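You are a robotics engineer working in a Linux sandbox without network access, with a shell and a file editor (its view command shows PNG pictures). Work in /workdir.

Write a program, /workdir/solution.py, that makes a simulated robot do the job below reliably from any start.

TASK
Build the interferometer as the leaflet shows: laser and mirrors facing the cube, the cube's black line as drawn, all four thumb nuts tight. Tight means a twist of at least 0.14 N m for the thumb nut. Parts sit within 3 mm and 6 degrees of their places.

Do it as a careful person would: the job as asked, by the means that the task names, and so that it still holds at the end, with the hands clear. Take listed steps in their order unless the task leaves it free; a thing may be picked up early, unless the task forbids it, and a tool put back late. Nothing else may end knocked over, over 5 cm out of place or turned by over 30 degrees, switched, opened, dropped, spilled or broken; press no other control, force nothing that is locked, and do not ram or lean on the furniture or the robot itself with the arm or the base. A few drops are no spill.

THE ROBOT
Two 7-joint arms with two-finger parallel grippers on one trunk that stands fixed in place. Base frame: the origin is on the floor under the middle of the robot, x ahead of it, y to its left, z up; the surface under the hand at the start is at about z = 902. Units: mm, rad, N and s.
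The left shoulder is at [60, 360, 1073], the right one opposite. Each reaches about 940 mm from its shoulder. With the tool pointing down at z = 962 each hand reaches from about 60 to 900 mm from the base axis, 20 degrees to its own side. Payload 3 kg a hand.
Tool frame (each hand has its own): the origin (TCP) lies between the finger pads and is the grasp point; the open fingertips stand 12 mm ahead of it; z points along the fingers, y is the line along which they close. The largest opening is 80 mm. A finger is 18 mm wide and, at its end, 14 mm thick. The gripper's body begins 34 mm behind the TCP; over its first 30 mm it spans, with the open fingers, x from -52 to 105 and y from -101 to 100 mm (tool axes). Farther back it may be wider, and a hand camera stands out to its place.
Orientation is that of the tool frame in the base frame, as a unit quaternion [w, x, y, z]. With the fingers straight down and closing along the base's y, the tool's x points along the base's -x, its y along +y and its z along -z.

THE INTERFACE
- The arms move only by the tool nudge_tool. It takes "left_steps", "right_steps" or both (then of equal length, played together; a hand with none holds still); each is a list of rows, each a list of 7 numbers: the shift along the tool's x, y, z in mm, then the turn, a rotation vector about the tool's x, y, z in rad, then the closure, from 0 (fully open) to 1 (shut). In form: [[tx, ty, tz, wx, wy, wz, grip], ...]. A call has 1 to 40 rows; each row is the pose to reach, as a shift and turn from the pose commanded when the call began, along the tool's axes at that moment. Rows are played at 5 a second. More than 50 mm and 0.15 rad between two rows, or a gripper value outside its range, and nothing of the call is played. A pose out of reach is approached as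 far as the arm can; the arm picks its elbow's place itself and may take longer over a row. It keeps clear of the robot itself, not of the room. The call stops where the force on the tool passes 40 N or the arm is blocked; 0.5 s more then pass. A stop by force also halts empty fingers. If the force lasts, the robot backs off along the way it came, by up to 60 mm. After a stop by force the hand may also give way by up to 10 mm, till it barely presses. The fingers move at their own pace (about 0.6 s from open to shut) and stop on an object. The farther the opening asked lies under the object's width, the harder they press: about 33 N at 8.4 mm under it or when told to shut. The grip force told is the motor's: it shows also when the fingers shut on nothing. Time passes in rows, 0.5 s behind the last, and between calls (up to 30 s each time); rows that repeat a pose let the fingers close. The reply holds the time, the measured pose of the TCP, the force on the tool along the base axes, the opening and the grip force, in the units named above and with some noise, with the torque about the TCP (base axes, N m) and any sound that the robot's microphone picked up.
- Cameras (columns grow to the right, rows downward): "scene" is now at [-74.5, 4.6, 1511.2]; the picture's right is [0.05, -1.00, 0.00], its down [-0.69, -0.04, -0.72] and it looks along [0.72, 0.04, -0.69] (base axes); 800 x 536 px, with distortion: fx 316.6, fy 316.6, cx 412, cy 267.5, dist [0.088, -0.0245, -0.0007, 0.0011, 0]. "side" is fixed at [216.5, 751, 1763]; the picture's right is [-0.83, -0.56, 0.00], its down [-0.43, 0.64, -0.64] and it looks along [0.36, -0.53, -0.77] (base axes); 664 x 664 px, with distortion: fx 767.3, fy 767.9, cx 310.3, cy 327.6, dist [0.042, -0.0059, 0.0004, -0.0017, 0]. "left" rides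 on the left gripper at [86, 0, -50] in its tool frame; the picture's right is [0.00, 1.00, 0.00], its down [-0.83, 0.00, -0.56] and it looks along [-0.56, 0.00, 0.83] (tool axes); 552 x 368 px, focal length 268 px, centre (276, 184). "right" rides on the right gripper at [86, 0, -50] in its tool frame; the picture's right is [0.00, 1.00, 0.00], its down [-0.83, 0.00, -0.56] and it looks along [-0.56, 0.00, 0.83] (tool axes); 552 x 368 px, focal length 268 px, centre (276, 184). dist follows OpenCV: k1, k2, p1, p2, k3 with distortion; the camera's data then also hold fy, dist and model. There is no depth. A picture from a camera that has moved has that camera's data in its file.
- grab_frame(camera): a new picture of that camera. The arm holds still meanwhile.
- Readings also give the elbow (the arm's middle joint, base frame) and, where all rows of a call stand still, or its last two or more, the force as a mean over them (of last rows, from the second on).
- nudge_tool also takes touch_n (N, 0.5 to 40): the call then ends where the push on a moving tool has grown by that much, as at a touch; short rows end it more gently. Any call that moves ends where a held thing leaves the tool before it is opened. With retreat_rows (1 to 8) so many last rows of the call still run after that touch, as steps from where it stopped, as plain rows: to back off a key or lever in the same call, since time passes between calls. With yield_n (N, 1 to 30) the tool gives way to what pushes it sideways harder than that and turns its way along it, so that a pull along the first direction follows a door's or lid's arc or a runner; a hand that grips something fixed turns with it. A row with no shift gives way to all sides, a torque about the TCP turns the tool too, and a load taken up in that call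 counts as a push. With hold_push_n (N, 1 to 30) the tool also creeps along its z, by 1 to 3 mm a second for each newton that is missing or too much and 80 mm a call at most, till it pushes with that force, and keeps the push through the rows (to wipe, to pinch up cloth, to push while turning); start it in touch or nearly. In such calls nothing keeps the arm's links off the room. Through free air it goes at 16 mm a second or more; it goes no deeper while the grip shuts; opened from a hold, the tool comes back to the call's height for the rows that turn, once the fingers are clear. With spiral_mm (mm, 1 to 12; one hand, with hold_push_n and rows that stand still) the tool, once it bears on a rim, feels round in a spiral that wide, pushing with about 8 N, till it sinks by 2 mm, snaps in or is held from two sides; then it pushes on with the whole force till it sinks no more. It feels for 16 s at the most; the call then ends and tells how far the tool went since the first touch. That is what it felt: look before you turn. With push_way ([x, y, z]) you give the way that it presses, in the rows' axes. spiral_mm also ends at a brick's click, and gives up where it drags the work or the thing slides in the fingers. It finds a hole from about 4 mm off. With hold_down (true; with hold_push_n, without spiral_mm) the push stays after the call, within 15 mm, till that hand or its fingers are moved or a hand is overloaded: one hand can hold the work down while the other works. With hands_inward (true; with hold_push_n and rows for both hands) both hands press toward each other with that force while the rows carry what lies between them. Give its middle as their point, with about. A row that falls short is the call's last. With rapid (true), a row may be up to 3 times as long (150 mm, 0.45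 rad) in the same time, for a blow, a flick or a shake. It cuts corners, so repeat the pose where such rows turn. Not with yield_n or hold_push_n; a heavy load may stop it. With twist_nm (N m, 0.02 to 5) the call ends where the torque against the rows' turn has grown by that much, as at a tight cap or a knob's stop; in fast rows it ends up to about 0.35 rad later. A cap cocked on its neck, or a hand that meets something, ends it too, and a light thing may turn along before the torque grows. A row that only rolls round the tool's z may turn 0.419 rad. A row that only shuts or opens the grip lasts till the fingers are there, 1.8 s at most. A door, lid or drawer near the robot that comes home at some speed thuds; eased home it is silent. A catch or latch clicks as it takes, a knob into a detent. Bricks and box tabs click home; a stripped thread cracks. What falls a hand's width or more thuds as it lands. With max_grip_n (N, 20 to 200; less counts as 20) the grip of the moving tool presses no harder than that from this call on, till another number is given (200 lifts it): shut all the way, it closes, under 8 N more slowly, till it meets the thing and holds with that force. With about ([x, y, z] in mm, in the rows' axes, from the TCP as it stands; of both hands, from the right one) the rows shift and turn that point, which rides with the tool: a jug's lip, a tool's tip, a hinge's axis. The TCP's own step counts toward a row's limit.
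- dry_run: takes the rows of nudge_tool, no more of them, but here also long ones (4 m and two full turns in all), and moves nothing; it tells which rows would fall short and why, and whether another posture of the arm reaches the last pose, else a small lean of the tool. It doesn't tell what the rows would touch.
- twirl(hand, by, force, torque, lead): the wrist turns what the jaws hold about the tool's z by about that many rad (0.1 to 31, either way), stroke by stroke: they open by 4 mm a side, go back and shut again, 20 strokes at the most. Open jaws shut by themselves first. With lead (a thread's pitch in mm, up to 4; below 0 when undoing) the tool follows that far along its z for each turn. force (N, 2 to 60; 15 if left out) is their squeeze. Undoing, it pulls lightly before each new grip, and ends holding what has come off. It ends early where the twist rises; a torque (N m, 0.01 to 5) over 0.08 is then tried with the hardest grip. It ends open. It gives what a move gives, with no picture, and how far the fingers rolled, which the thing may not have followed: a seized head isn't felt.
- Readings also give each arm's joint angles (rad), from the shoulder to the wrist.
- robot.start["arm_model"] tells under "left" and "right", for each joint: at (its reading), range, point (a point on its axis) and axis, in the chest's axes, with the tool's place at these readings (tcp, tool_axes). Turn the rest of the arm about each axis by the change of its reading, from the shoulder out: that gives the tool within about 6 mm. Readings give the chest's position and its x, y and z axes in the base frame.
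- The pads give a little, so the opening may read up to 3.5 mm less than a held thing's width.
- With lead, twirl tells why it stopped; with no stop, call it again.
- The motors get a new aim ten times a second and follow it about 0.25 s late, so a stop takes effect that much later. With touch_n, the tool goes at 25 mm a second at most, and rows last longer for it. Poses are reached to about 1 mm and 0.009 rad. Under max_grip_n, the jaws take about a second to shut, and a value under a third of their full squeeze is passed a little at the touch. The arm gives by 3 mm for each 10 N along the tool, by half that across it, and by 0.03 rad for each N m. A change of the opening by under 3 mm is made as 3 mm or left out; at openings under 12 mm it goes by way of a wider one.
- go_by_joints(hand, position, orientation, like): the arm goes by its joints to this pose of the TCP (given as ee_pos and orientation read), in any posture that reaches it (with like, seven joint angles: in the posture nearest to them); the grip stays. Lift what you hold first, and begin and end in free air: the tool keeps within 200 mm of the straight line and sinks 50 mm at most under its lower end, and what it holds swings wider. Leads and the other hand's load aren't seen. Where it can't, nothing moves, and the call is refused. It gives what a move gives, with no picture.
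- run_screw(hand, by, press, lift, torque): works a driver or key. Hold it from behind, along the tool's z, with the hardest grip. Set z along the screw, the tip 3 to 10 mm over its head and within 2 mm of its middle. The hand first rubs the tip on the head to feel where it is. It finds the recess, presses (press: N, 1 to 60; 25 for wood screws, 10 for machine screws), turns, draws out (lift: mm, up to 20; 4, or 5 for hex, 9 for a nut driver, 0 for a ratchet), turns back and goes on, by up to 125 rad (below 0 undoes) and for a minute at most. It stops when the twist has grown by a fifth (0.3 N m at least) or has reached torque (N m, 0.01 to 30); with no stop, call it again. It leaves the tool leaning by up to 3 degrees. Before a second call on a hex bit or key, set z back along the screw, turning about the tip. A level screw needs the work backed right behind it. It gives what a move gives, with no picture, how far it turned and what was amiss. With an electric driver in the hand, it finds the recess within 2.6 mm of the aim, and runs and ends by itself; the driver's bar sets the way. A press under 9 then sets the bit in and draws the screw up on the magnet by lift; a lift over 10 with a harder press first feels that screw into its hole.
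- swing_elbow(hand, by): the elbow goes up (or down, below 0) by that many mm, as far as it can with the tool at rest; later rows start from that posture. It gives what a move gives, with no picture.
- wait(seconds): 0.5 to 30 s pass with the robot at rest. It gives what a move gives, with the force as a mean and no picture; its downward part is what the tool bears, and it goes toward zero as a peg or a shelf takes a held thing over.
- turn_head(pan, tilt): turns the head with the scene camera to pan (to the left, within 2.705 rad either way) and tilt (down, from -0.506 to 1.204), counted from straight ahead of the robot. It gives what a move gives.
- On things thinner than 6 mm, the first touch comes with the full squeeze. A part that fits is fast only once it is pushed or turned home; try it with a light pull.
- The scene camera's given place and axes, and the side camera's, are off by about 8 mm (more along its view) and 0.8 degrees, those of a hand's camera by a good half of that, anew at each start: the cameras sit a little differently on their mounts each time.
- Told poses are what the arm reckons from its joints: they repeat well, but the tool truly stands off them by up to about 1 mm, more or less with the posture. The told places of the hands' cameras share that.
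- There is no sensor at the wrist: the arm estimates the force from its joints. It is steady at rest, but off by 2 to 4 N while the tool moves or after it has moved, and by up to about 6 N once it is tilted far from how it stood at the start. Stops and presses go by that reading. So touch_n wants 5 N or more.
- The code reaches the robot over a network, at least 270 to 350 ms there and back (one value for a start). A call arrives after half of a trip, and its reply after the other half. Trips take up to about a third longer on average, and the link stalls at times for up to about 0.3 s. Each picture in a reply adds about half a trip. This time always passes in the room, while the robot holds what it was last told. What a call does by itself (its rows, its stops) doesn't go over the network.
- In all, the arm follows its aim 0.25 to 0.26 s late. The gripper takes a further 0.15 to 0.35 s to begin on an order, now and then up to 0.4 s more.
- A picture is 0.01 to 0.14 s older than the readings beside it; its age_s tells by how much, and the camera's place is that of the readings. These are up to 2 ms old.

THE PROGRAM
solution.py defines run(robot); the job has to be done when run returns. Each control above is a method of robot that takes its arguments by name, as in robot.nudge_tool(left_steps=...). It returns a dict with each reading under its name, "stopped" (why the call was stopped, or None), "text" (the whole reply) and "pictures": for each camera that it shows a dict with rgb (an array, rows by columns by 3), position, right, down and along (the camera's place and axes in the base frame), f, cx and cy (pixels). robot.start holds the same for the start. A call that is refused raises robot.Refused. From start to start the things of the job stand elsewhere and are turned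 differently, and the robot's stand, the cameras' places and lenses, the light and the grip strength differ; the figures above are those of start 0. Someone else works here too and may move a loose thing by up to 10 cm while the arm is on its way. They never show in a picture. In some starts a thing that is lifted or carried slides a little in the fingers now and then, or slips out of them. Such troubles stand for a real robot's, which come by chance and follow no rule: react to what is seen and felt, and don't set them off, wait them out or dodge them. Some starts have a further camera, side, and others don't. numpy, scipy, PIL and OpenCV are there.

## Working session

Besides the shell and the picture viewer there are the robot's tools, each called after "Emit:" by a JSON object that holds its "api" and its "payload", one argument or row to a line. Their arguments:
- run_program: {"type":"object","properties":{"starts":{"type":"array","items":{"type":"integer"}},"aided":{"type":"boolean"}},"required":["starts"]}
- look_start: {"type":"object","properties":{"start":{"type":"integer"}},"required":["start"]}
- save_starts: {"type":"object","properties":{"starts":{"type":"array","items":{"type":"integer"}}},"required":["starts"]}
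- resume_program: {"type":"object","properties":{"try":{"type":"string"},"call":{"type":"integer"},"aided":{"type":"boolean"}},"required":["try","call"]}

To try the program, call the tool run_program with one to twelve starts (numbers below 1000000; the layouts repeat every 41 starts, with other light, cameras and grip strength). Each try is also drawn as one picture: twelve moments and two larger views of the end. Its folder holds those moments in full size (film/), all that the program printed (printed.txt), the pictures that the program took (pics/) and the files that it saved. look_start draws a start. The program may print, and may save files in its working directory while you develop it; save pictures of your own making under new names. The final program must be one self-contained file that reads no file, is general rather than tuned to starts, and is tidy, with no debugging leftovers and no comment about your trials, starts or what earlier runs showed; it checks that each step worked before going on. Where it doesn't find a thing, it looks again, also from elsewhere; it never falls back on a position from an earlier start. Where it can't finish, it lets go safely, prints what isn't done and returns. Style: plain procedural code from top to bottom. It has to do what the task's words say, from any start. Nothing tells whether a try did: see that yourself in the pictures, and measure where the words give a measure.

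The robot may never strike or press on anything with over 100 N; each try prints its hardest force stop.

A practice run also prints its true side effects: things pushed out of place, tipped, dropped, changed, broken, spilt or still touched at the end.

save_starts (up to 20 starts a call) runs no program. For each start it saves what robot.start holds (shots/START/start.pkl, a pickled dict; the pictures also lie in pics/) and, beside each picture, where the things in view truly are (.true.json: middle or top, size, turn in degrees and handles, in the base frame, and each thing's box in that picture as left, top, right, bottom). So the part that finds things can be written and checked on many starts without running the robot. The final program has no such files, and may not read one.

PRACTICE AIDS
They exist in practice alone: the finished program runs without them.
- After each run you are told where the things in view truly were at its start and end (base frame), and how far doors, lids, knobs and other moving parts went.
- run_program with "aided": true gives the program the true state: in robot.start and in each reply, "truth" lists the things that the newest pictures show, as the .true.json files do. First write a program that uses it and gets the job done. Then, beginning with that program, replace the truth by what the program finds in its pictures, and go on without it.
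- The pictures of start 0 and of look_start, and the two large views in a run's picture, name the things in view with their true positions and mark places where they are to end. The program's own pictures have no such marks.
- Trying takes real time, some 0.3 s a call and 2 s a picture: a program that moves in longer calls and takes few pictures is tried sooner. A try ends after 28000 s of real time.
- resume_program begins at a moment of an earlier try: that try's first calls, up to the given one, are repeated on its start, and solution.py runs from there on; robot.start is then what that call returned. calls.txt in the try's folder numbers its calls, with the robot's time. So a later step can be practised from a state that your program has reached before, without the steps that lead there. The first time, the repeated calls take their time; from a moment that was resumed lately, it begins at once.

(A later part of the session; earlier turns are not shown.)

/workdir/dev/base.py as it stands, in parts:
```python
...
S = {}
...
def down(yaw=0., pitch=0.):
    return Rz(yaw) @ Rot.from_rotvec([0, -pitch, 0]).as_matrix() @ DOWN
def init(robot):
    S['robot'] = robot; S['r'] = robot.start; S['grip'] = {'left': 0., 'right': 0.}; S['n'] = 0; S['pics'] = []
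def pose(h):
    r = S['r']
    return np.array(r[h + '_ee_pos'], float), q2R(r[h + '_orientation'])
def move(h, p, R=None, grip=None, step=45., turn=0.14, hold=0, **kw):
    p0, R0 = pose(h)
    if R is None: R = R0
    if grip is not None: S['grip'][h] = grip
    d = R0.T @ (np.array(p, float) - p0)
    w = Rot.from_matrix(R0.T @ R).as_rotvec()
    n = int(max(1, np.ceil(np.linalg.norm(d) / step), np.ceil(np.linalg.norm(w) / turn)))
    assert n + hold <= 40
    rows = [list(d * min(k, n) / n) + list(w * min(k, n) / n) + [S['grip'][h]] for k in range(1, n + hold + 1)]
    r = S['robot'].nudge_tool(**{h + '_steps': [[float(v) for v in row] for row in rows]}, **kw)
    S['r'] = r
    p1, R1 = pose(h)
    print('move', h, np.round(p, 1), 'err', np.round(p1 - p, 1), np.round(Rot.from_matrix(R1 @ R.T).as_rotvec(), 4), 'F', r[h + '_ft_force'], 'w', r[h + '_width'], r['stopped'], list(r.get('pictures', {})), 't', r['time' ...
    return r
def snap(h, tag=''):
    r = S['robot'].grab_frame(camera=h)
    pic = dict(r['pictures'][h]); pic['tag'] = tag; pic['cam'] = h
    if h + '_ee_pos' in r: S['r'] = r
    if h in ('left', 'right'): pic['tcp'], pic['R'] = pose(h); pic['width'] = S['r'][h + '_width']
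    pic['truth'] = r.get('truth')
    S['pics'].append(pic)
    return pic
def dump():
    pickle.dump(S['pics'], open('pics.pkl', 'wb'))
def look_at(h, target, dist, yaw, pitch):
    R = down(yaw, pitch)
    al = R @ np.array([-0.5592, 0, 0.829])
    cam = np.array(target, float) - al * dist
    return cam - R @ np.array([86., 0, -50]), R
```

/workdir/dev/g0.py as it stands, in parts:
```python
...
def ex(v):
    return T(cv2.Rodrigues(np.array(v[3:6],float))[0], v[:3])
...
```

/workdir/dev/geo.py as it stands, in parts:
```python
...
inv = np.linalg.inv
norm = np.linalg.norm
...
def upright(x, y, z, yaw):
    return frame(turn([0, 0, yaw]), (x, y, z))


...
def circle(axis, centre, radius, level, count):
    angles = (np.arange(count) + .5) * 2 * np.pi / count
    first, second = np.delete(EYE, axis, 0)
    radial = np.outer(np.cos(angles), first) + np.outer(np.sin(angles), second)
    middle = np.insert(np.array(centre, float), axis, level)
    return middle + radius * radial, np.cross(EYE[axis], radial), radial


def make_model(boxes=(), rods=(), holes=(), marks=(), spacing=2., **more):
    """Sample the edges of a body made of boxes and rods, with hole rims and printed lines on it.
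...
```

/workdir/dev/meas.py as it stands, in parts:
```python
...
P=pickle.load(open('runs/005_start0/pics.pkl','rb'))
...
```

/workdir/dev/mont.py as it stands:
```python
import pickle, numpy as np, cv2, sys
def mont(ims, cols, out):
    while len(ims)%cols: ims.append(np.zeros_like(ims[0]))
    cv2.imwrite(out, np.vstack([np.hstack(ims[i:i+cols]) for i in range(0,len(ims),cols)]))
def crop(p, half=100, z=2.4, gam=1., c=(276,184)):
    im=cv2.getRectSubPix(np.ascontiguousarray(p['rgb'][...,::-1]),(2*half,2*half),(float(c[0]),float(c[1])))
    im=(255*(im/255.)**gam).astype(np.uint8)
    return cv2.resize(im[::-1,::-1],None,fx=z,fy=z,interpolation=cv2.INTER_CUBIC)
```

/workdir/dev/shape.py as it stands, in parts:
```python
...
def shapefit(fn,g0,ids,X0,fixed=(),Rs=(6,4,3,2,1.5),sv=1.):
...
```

View /workdir/v/a.png

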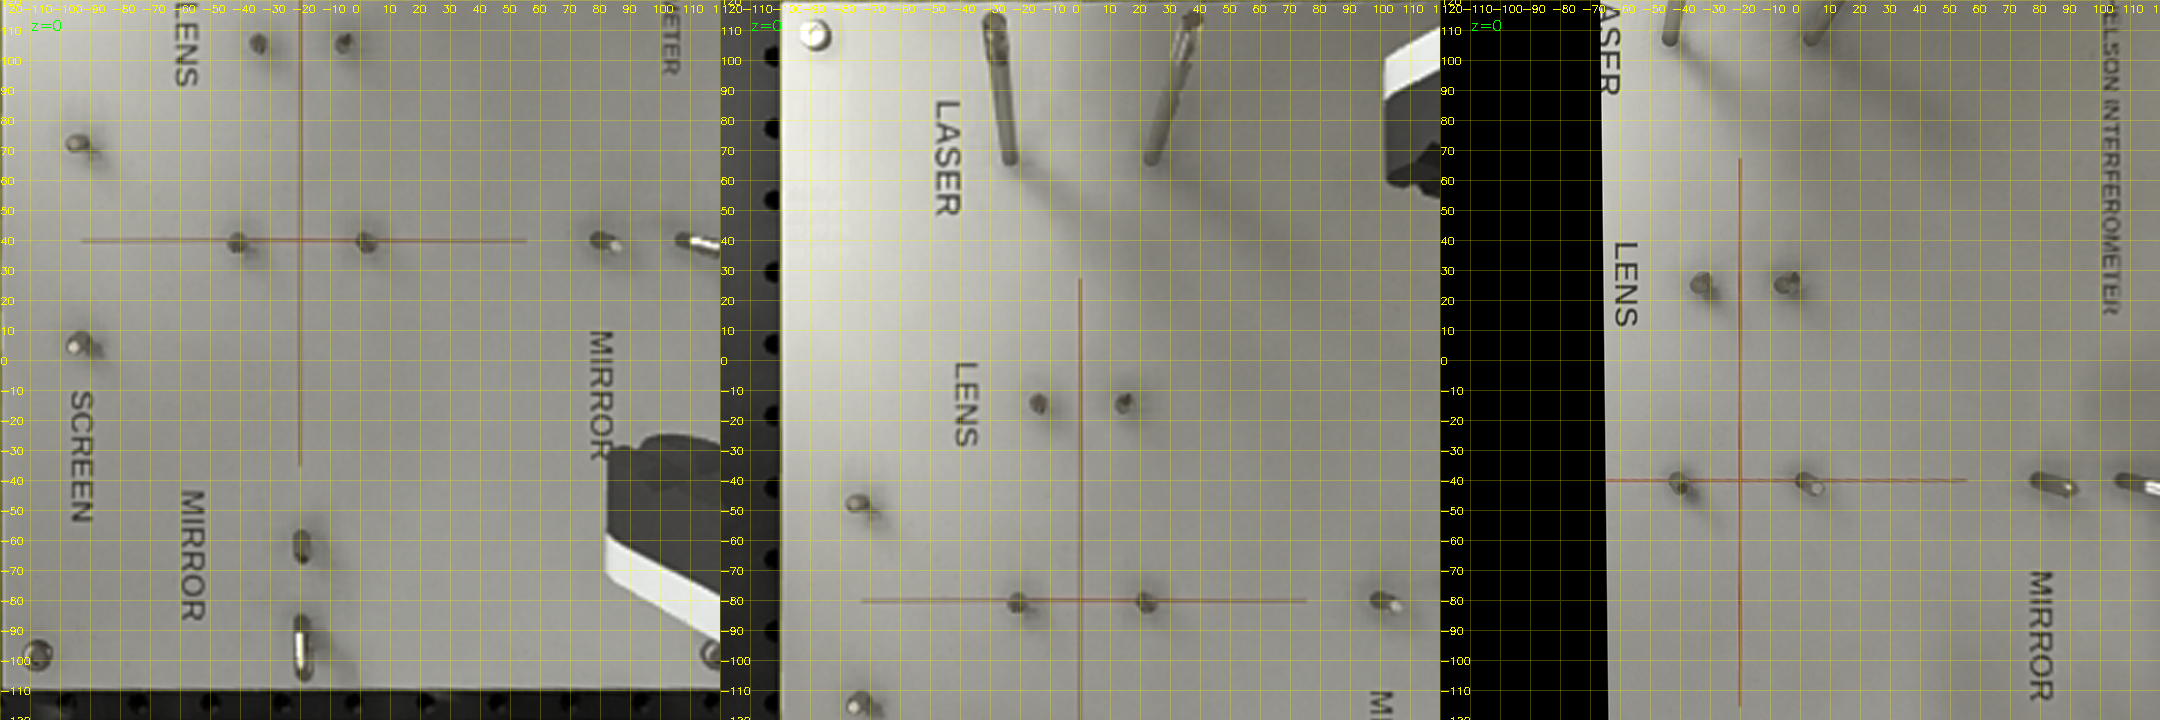

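```bash
cd /workdir; cat > dev/pins.py <<'EOF'
import sys; sys.path.insert(0,'dev')
from shape import *
import meas, g0
res=meas.res
X=upright(585,-37,912,0)
for hand,ids in (('right',range(43,52)),):
    x,c=res[hand,'free']
    for i,C in zip(ids,c): P[i]['C']=X@inv(g0.ex(x[6:12]))@C
def pins(r,h,ly,sy,sx,sh,sr,scx,scy,mp,ms,msh,np_,ns):
    return make_model([],[(2,(s*21,0),r,0,h) for s in (-1,1)]+[(2,(s*14,ly),r,0,h) for s in (-1,1)]+[(2,(s*sx,sy),sr,0,sh) for s in (-1,1)]+[(2,(scx,s*scy),r,0,h) for s in (-1,1)]+[(2,(mp,0),r,0,h),(2,(0,-np_),r,0,h),(2,(ms,0),sr,0,msh),(2,(0,-ns),sr,0,msh)])
import shape
d0=shape.draw
shape.draw=lambda v,it,h,z: d0(v,it,275,2,1,c=np.array([276,184]))[180:920]
ims=shapefit(pins,dict(r=3,h=10,ly=66,sy=147,sx=23.5,sh=76,sr=3,scx=-73,scy=32.5,mp=99.5,ms=127.5,msh=24,np_=99.5,ns=127.5),range(43,52),X,[],Rs=(3,4,3,2,2,1.5),sv=.1)
mont([ims[4],ims[5],ims[6],ims[7]],2,'v/a.png')
shape.draw=lambda v,it,h,z: d0(v,it,130,1.8,1)
def rack(x,y,z,cx,cy,cz):
    return make_model([(-x,x,-y,y,0,z)]+[(s-cx,s+cx,-cy,cy,z,cz) for s in (-55,0,55)])
ims=shapefit(rack,dict(x=80,y=28,z=20,cx=4.5,cy=20,cz=58),range(62,70),upright(705.3,-363,902,np.radians(-88.6)),[],Rs=(3,12,8,4,3,2,1.5))
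mont(ims,4,'v/b.png')
EOF
python3 dev/pins.py
```

```text
pins {'r': 2.89, 'h': 7.45, 'ly': 65.14, 'sy': 147.16, 'sx': 23.54, 'sh': 77.32, 'sr': 2.65, 'scx': -73.17, 'scy': 32.62, 'mp': 99.26, 'ms': 127.31, 'msh': 24.64, 'np_': 99.31, 'ns': 127.29} pose [ 0.22 -0.11  0.47] [ 0.12 -0.05  0.01] res 0.20632056019831052
rack {'x': 80.15, 'y': 30.16, 'z': 17.97, 'cx': 4.4, 'cy': 19.71, 'cz': 56.67} pose [-0.12  0.38  1.87] [ 0.35 -0.09 -0.23] res 0.22133146319023092
```

View /workdir/v/a.png

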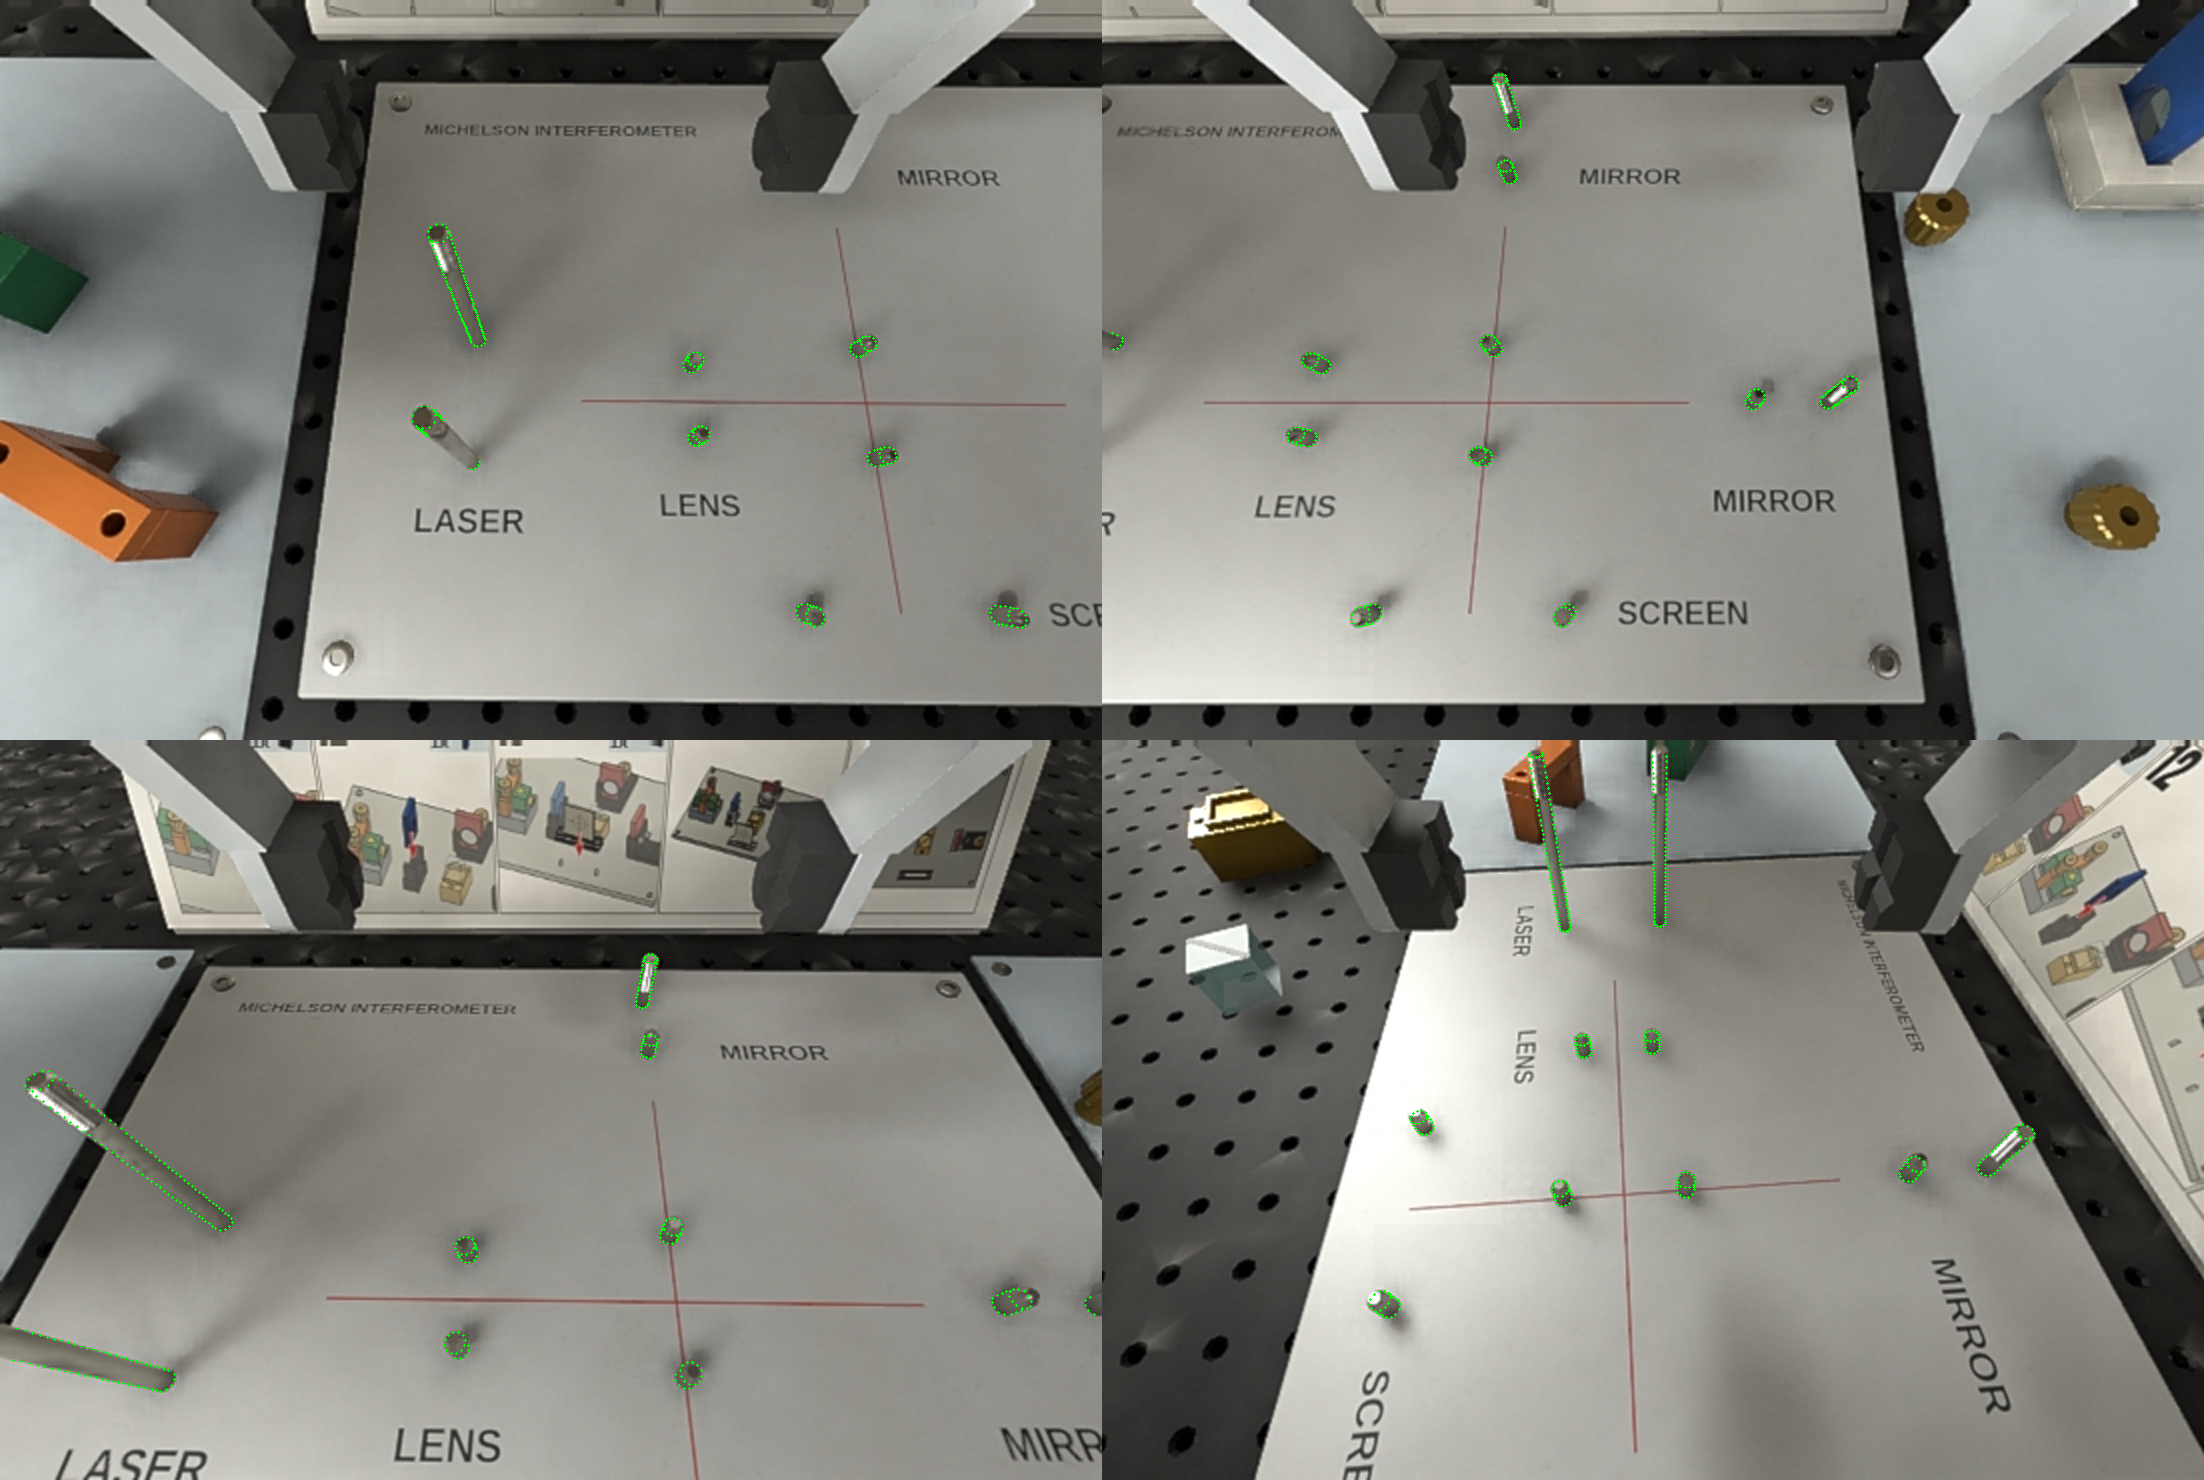

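View /workdir/v/b.png

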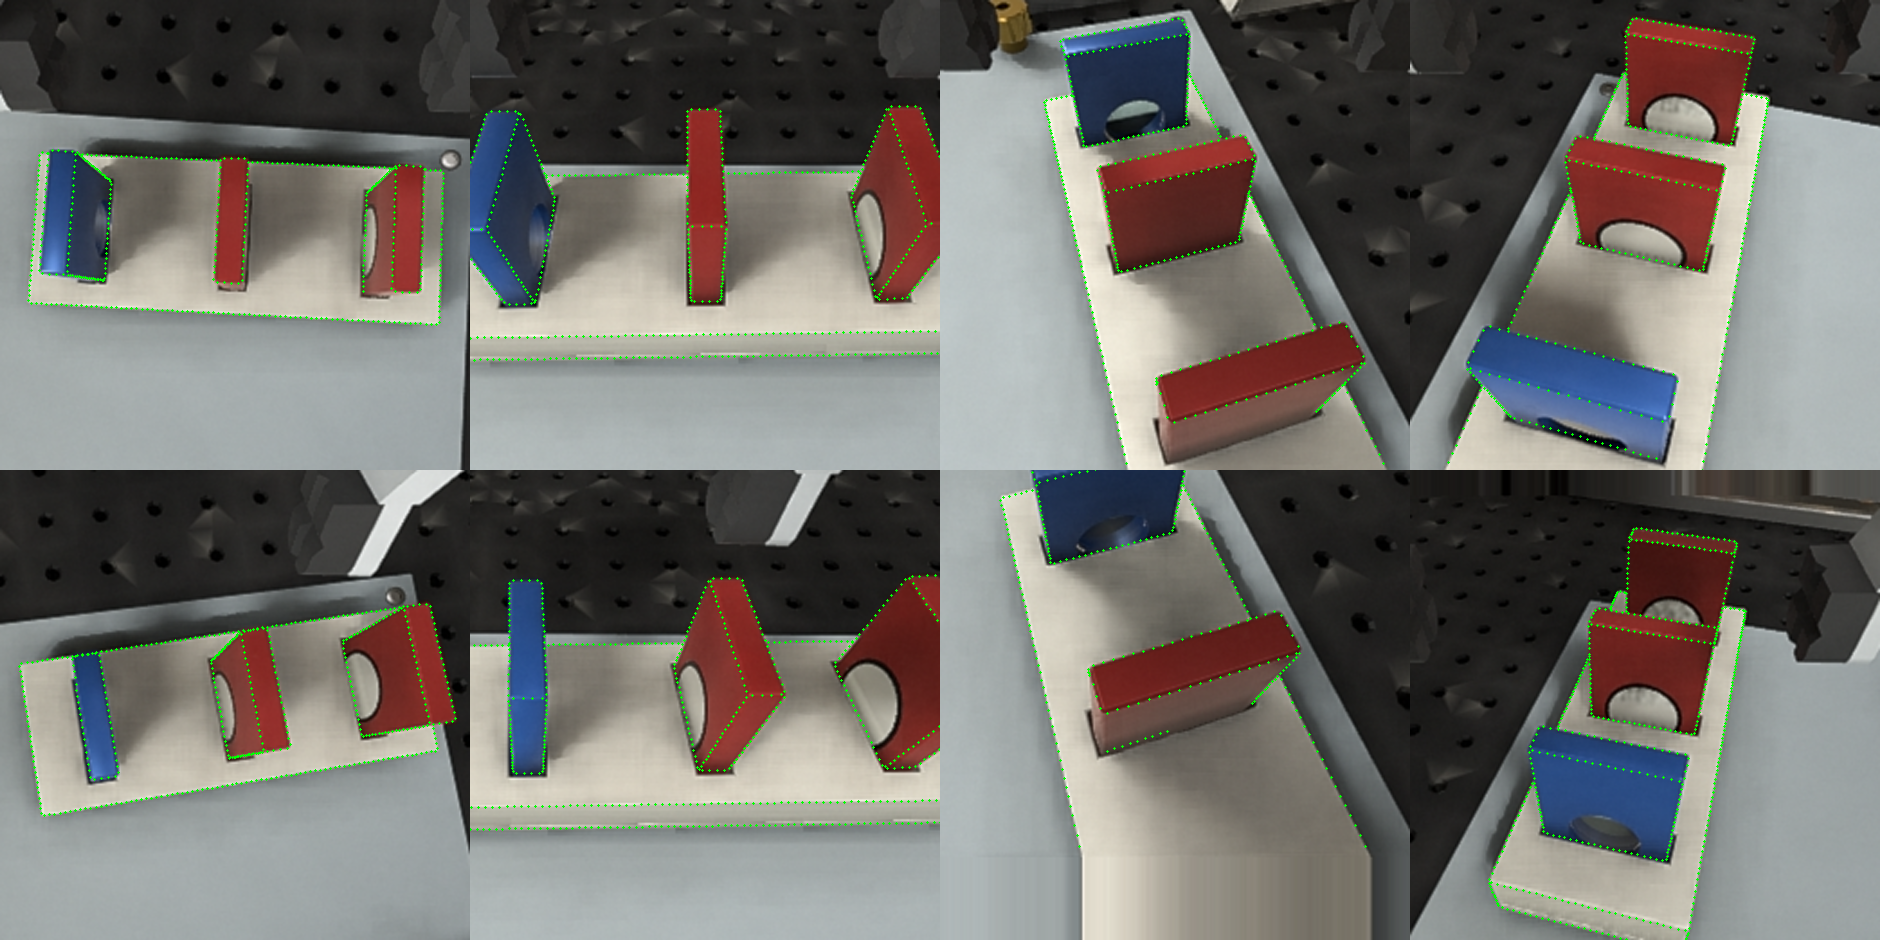

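```bash
cd /workdir; cat > dev/truth.py <<'EOF'
import json, numpy as np
def truth(s):
    best=[]
    for c in ('scene','side','left','right'):
        t=json.load(open(f'/workdir/shots/{s}/pics/000_{c}.true.json'))['things']
        for x in t:
            if not any(x['name']==b['name'] and x['centre']==b['centre'] for b in best): best.append(x)
    return best
EOF
python3 - <<'EOF'
import sys; sys.path.insert(0,'dev')
from truth import *
import pickle, cv2
from geo import *
ims=[]
for s in range(30):
    T=truth(s)
    far=[]
    for x in T:
        c=np.array(x['centre'][:2]); d=min(norm(c-[60,360]),norm(c-[60,-360]))
        if d>770: far.append((x['name'][:9],int(c[0]),int(c[1]),int(d)))
    print(s,far)
    d=pickle.load(open(f'shots/{s}/start.pkl','rb'))
    c=d['pictures']['scene']
    X,Y=np.meshgrid(np.arange(1150,200,-3.),np.arange(750,-750,-3.),indexing='ij')
    W=np.stack([X,Y,0*X+902],-1).reshape(-1,3)
    R=np.array([c['right'],c['down'],c['along']]); Q=(W-c['position'])@R.T
    uv=cv2.projectPoints(Q,np.zeros(3),np.zeros(3),np.array([[c['f'],0,c['cx']],[0,c['fy'],c['cy']],[0,0,1]]),np.array(c['dist'],float))[0].reshape(X.shape+(2,)).astype(np.float32)
    im=cv2.remap(np.ascontiguousarray(c['rgb'][...,::-1]),uv[...,0],uv[...,1],cv2.INTER_CUBIC)
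    im=(255*(im/255)**.7).astype(np.uint8)
    for y in (360,-360): cv2.circle(im,(int((750-y)/3),int((1150-60)/3)),int(805/3),(0,255,255),1)
    for x in T: cv2.circle(im,(int((750-x['centre'][1])/3),int((1150-x['centre'][0])/3)),2,(255,0,255),-1)
    cv2.putText(im,str(s),(5,20),0,.7,(0,255,0),2)
    ims.append(im)
from mont import mont
mont(ims[:20],4,'v/a.png')
EOF
```

```text
0 []
1 [('cell moun', 850, -517, 805), ('viewing s', 833, 431, 776), ('laser hea', 865, 221, 816)]
2 [('laser hea', 844, 359, 784)]
3 [('thumb nut', 873, -174, 834)]
4 [('splitter ', 929, 261, 874)]
5 [('lens hold', 888, 275, 832), ('laser hea', 825, 468, 772), ('thumb nut', 960, -375, 900)]
6 [('clamp bri', 837, 325, 777), ('thumb nut', 833, -427, 775)]
7 [('laser ris', 905, 421, 847), ('laser hea', 922, 505, 874)]
8 [('laser ris', 927, 318, 868), ('thumb nut', 846, -489, 796)]
9 [('thumb nut', 889, -352, 829)]
10 [('prism tab', 827, 256, 774), ('viewing s', 895, 336, 835)]
11 []
12 [('clamp bri', 917, 204, 871)]
13 [('cell moun', 839, -340, 779), ('laser hea', 829, 465, 776)]
14 [('thumb nut', 919, -307, 860)]
15 [('cell moun', 883, -341, 823)]
16 [('lens hold', 940, 394, 880), ('prism tab', 913, 299, 855)]
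17 []
18 [('laser hea', 950, 319, 890), ('clamp bri', 857, 270, 802)]
19 [('splitter ', 897, 448, 841)]
20 [('clamp bri', 849, 303, 791)]
21 [('laser ris', 855, 413, 796)]
22 [('prism tab', 867, 360, 807)]
23 [('laser hea', 953, 409, 894)]
24 [('laser hea', 930, 359, 870), ('thumb nut', 946, -426, 888)]
25 []
26 [('laser hea', 886, 230, 836)]
27 [('laser hea', 874, 356, 814)]
28 [('cell moun', 966, -277, 909)]
29 [('thumb nut', 764, -47, 770), ('thumb nut', 891, -164, 853)]
```

View /workdir/v/a.png

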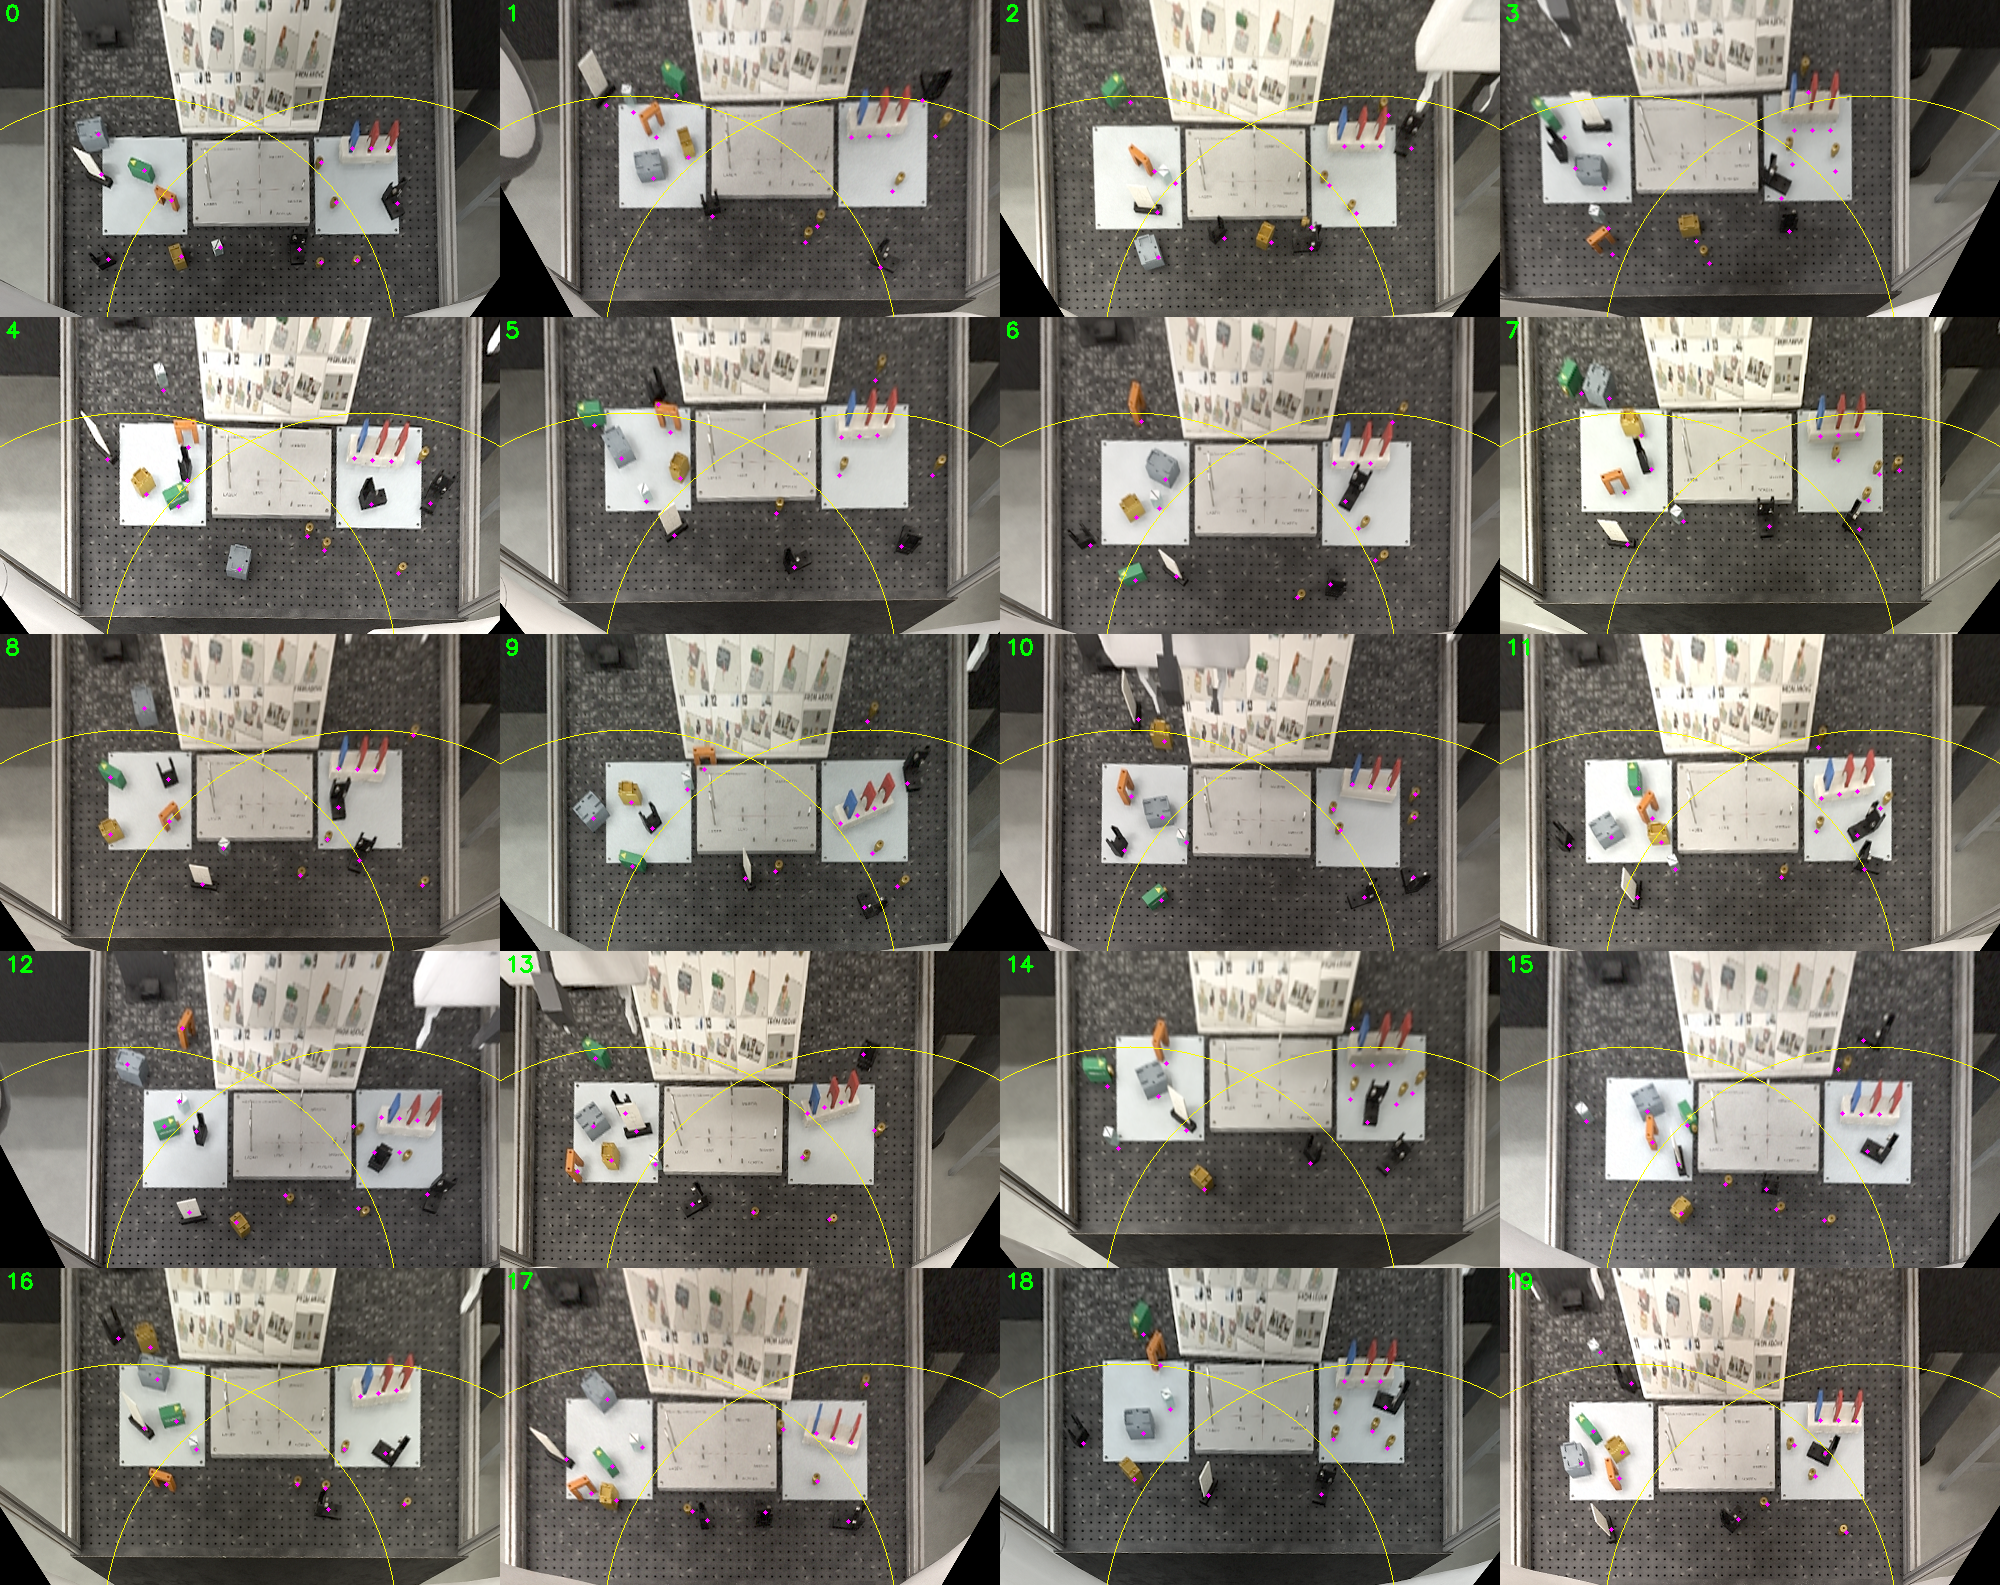

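```bash
cd /workdir; cat dev/base.py > solution.py; cat >> solution.py <<'EOF'
def raw(h, rows, **kw):
    p0, R0 = pose(h)
    r = S['robot'].nudge_tool(**{h + '_steps': rows}, **kw); S['r'] = r
    p1, R1 = pose(h)
    print('raw', rows[-1], len(rows), '->', np.round(R0.T @ (p1 - p0), 2), np.round(Rot.from_matrix(R0.T @ R1).as_rotvec() * 1000, 1), r[h + '_ft_force'], r[h + '_wrist_torque'], r[h + '_width'], r[h + '_grasp_force'], r['time'], r['stopped'])
def run(robot):
    init(robot)
    move('left', [500, 150, 1130], down(0))
    p, R = look_at('right', [470, 150, 1160], 260, np.pi / 2, 0.975)
    move('right', [500, -150, 1200], down(np.pi / 2, 0.3))
    move('right', p, R)
    snap('right'); S['pics'][-1]['other'] = pose('left')
    move('left', [470, 150, 1130], down(-np.pi / 2), grip=.6)
    snap('right'); S['pics'][-1]['other'] = pose('left')
    move('left', [470, 150, 1130], down(np.pi / 2 - .01 - np.pi / 4))
    move('left', [470, 150, 1130], down(np.pi / 2), grip=0)
    snap('right'); S['pics'][-1]['other'] = pose('left')
    move('left', [470, 150, 1130], down(np.pi / 2) @ Rot.from_rotvec([0, -1.0, 0]).as_matrix())
    snap('right'); S['pics'][-1]['other'] = pose('left')
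    move('left', [500, 150, 1050], down(0))
    h = 'left'
    for k in range(4): raw(h, [[0, 0, 0, 0, 0, 0, 0]])
    for d in (.2, .2, .2, .2, -.2, -.2, -.2, -.2, .5, .5, -.5, -.5, 1, -1): raw(h, [[d, 0, 0, 0, 0, 0, 0]])
    for d in (.3, .3, .3, -.3, -.3, -.3): raw(h, [[0, d, 0, 0, 0, 0, 0]])
    for d in (.003, .003, .003, -.003, -.003, -.003): raw(h, [[0, 0, 0, 0, 0, d, 0]])
    for d in (.003, .003, -.003, -.003): raw(h, [[0, 0, 0, 0, d, 0, 0]])
    for d in (3, 3, 3, 10, 10, -10, -20): raw(h, [[0, 0, d, 0, 0, 0, 0]])
    for d in (10, 10): raw(h, [[0, 0, d * k / 5, 0, 0, 0, 0] for k in range(1, 6)], touch_n=6)
    for g in (.5, .52, .55, .9, 1): raw(h, [[0, 0, 0, 0, 0, 0, g]])
    print(robot.dry_run(left_steps=[[-400, 0, 0, 0, 0, 0, 0]])['text'])
    dump()
EOF
```

```text
(no output)
```

Emit:
{"api": "run_program", "payload": {
  "starts": [0]
}}

```text
start 0: the program ran to its end; ended at 76 s after 61 calls; force stops 0; side effects: none; picture: runs/006_start0/film.png
truly, at the start (base frame, mm): cell mount middle [403.0, -149.0, 922.0], turned -177.0 degrees; cell mount middle [541.0, -441.0, 924.0], turned -156.0 degrees; mirror cell middle [705.0, -363.0, 933.0], turned -89.0 degrees; mirror cell middle [707.0, -418.0, 933.0], turned -89.0 degrees; lens cell middle [704.0, -308.0, 933.0], turned -89.0 degrees; lens holder middle [372.0, 424.0, 922.0], turned -154.0 degrees; prism table middle [380.0, 207.0, 916.0], turned -71.0 degrees; splitter cube middle [409.0, 90.0, 913.0], turned -68.0 degrees; viewing screen middle [626.0, 445.0, 936.0], turned 63.0 degrees; laser riser middle [748.0, 455.0, 917.0], turned 99.0 degrees; laser head middle [640.0, 316.0, 916.0], turned 67.0 degrees; clamp bridge middle [549.0, 236.0, 920.0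], turned 154.0 degrees; thumb nut middle [363.0, -213.0, 910.0], turned 71.0 degrees; thumb nut middle [543.0, -258.0, 912.0], turned -81.0 degrees; thumb nut middle [663.0, -215.0, 912.0], turned -99.0 degrees; thumb nut middle [369.0, -322.0, 910.0], turned 7.0 degrees
truly, at the end (base frame, mm): cell mount middle [403.0, -149.0, 922.0], turned -177.0 degrees; cell mount middle [541.0, -441.0, 924.0], turned -156.0 degrees; mirror cell middle [705.0, -363.0, 933.0], turned -89.0 degrees; mirror cell middle [707.0, -418.0, 933.0], turned -89.0 degrees; lens cell middle [704.0, -308.0, 933.0], turned -89.0 degrees; lens holder middle [372.0, 424.0, 922.0], turned -154.0 degrees; prism table middle [380.0, 207.0, 916.0], turned -71.0 degrees; splitter cube middle [409.0, 90.0, 913.0], turned -68.0 degrees; viewing screen middle [626.0, 445.0, 936.0], turned 63.0 degrees; laser riser middle [748.0, 455.0, 917.0], turned 99.0 degrees; laser head middle [640.0, 316.0, 916.0], turned 67.0 degrees; clamp bridge middle [549.0, 236.0, 920.0], turned 154.0 degrees; thumb nut middle [363.0, -213.0, 910.0], turned 71.0 degrees; thumb nut middle [543.0, -258.0, 912.0], turned -81.0 degrees; thumb nut middle [663.0, -215.0, 912.0], turned -99.0 degrees; thumb nut middle [369.0, -322.0, 910.0], turned 7.0 degrees
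e
raw [0, 0, 0, 0, 0, -0.003, 0] 1 -> [0. 0. 0.] [0. 0. 0.] [0.5, -1.4, 0.4] [0.01, 0.05, 0.03] 80.0 0.0 53.3 None
raw [0, 0, 0, 0, 0, -0.003, 0] 1 -> [-0.1  0.  -0. ] [ 0. -0. -8.] [0.2, -0.8, 0.2] [-0.07, 0.02, 0.04] 80.0 0.0 54.3 None
raw [0, 0, 0, 0, 0.003, 0, 0] 1 -> [ 0.1 -0.   0. ] [0. 0. 0.] [0.2, -0.8, 0.2] [-0.07, 0.02, 0.05] 80.0 0.1 55.4 None
raw [0, 0, 0, 0, 0.003, 0, 0] 1 -> [-0.1  0.  -0. ] [0. 0. 0.] [0.2, -0.9, 0.2] [-0.06, 0.02, 0.04] 80.0 0.0 56.4 None
raw [0, 0, 0, 0, -0.003, 0, 0] 1 -> [0. 0. 0.] [0. 0. 0.] [0.3, -0.8, 0.2] [-0.06, 0.02, 0.05] 80.0 0.0 57.4 None
raw [0, 0, 0, 0, -0.003, 0, 0] 1 -> [ 0.  -0.  -0.1] [0. 0. 0.] [0.3, -0.8, 0.2] [-0.07, 0.02, 0.05] 80.0 0.1 58.4 None
raw [0, 0, 3, 0, 0, 0, 0] 1 -> [0.07 0.11 3.2 ] [0. 0. 0.] [0.1, -1.2, 0.4] [0.06, 0.04, -0.03] 80.0 0.0 59.5 None
raw [0, 0, 3, 0, 0, 0, 0] 1 -> [ 1.07 -0.09  3.61] [0. 0. 0.] [-0.5, -0.4, 0.3] [0.0, 0.02, 0.06] 80.0 0.0 60.5 None
raw [0, 0, 3, 0, 0, 0, 0] 1 -> [-0.22  0.11  2.5 ] [0. 0. 0.] [-0.6, -1.6, 0.6] [0.18, 0.11, 0.07] 80.0 0.0 61.5 None
raw [0, 0, 10, 0, 0, 0, 0] 1 -> [-0.18 -0.16  9.5 ] [-2.  0. -0.] [-0.4, 0.2, 1.0] [0.07, 0.07, 0.06] 80.0 0.1 62.6 None
raw [0, 0, 10, 0, 0, 0, 0] 1 -> [-0.09 -0.18 10.7 ] [0. 0. 0.] [-0.9, -1.1, 1.7] [0.12, -0.02, 0.0] 80.0 0.0 63.6 None
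raw [0, 0, -10, 0, 0, 0, 0] 1 -> [ -0.11   0.18 -10.7 ] [ 2. -2.  0.] [-0.6, 0.2, 0.0] [-0.02, 0.0, 0.03] 80.0 0.1 64.6 None
raw [0, 0, -20, 0, 0, 0, 0] 1 -> [ -0.28   0.12 -19.4 ] [0. 0. 0.] [0.4, 0.0, -0.4] [-0.02, 0.04, 0.02] 80.0 0.0 65.6 None
raw [0, 0, 10.0, 0, 0, 0, 0] 5 -> [ 0.24 -0.26 10.1 ] [ 0.  2. -0.] [0.9, -0.9, 0.6] [0.04, 0.21, 0.08] 80.0 0.1 67.5 None
raw [0, 0, 10.0, 0, 0, 0, 0] 5 -> [-0.18  0.04  9.5 ] [0. 0. 0.] [-0.4, 0.2, 0.6] [0.0, 0.12, 0.11] 80.0 0.0 69.3 None
raw [0, 0, 0, 0, 0, 0, 0.5] 1 -> [ 0.  -0.  -0.1] [0. 0. 0.] [-0.4, 0.2, 0.6] [0.0, 0.12, 0.11] 40.1 0.1 70.7 None
raw [0, 0, 0, 0, 0, 0, 0.52] 1 -> [0. 0. 0.] [0. 0. 0.] [-0.3, 0.2, 0.6] [0.0, 0.12, 0.12] 40.1 0.0 71.8 None
raw [0, 0, 0, 0, 0, 0, 0.55] 1 -> [0. 0. 0.] [0. 0. 0.] [-0.4, 0.2, 0.6] [0.0, 0.11, 0.11] 35.9 0.0 73.3 None
raw [0, 0, 0, 0, 0, 0, 0.9] 1 -> [ 0.   0.1 -0. ] [0. 0. 0.] [-0.4, 0.2, 0.6] [-0.01, 0.11, 0.11] 8.0 0.1 74.8 None
raw [0, 0, 0, 0, 0, 0, 1] 1 -> [-0.  -0.1  0. ] [0. 0. 0.] [-0.3, 0.2, 0.6] [-0.01, 0.12, 0.11] 0.0 25.6 76.0 None
left hand would fall short: row 1 (row 1: the arm is stretched; short by 81.0 mm and 0.0 rad; no clear posture reaches the last pose from here)
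```

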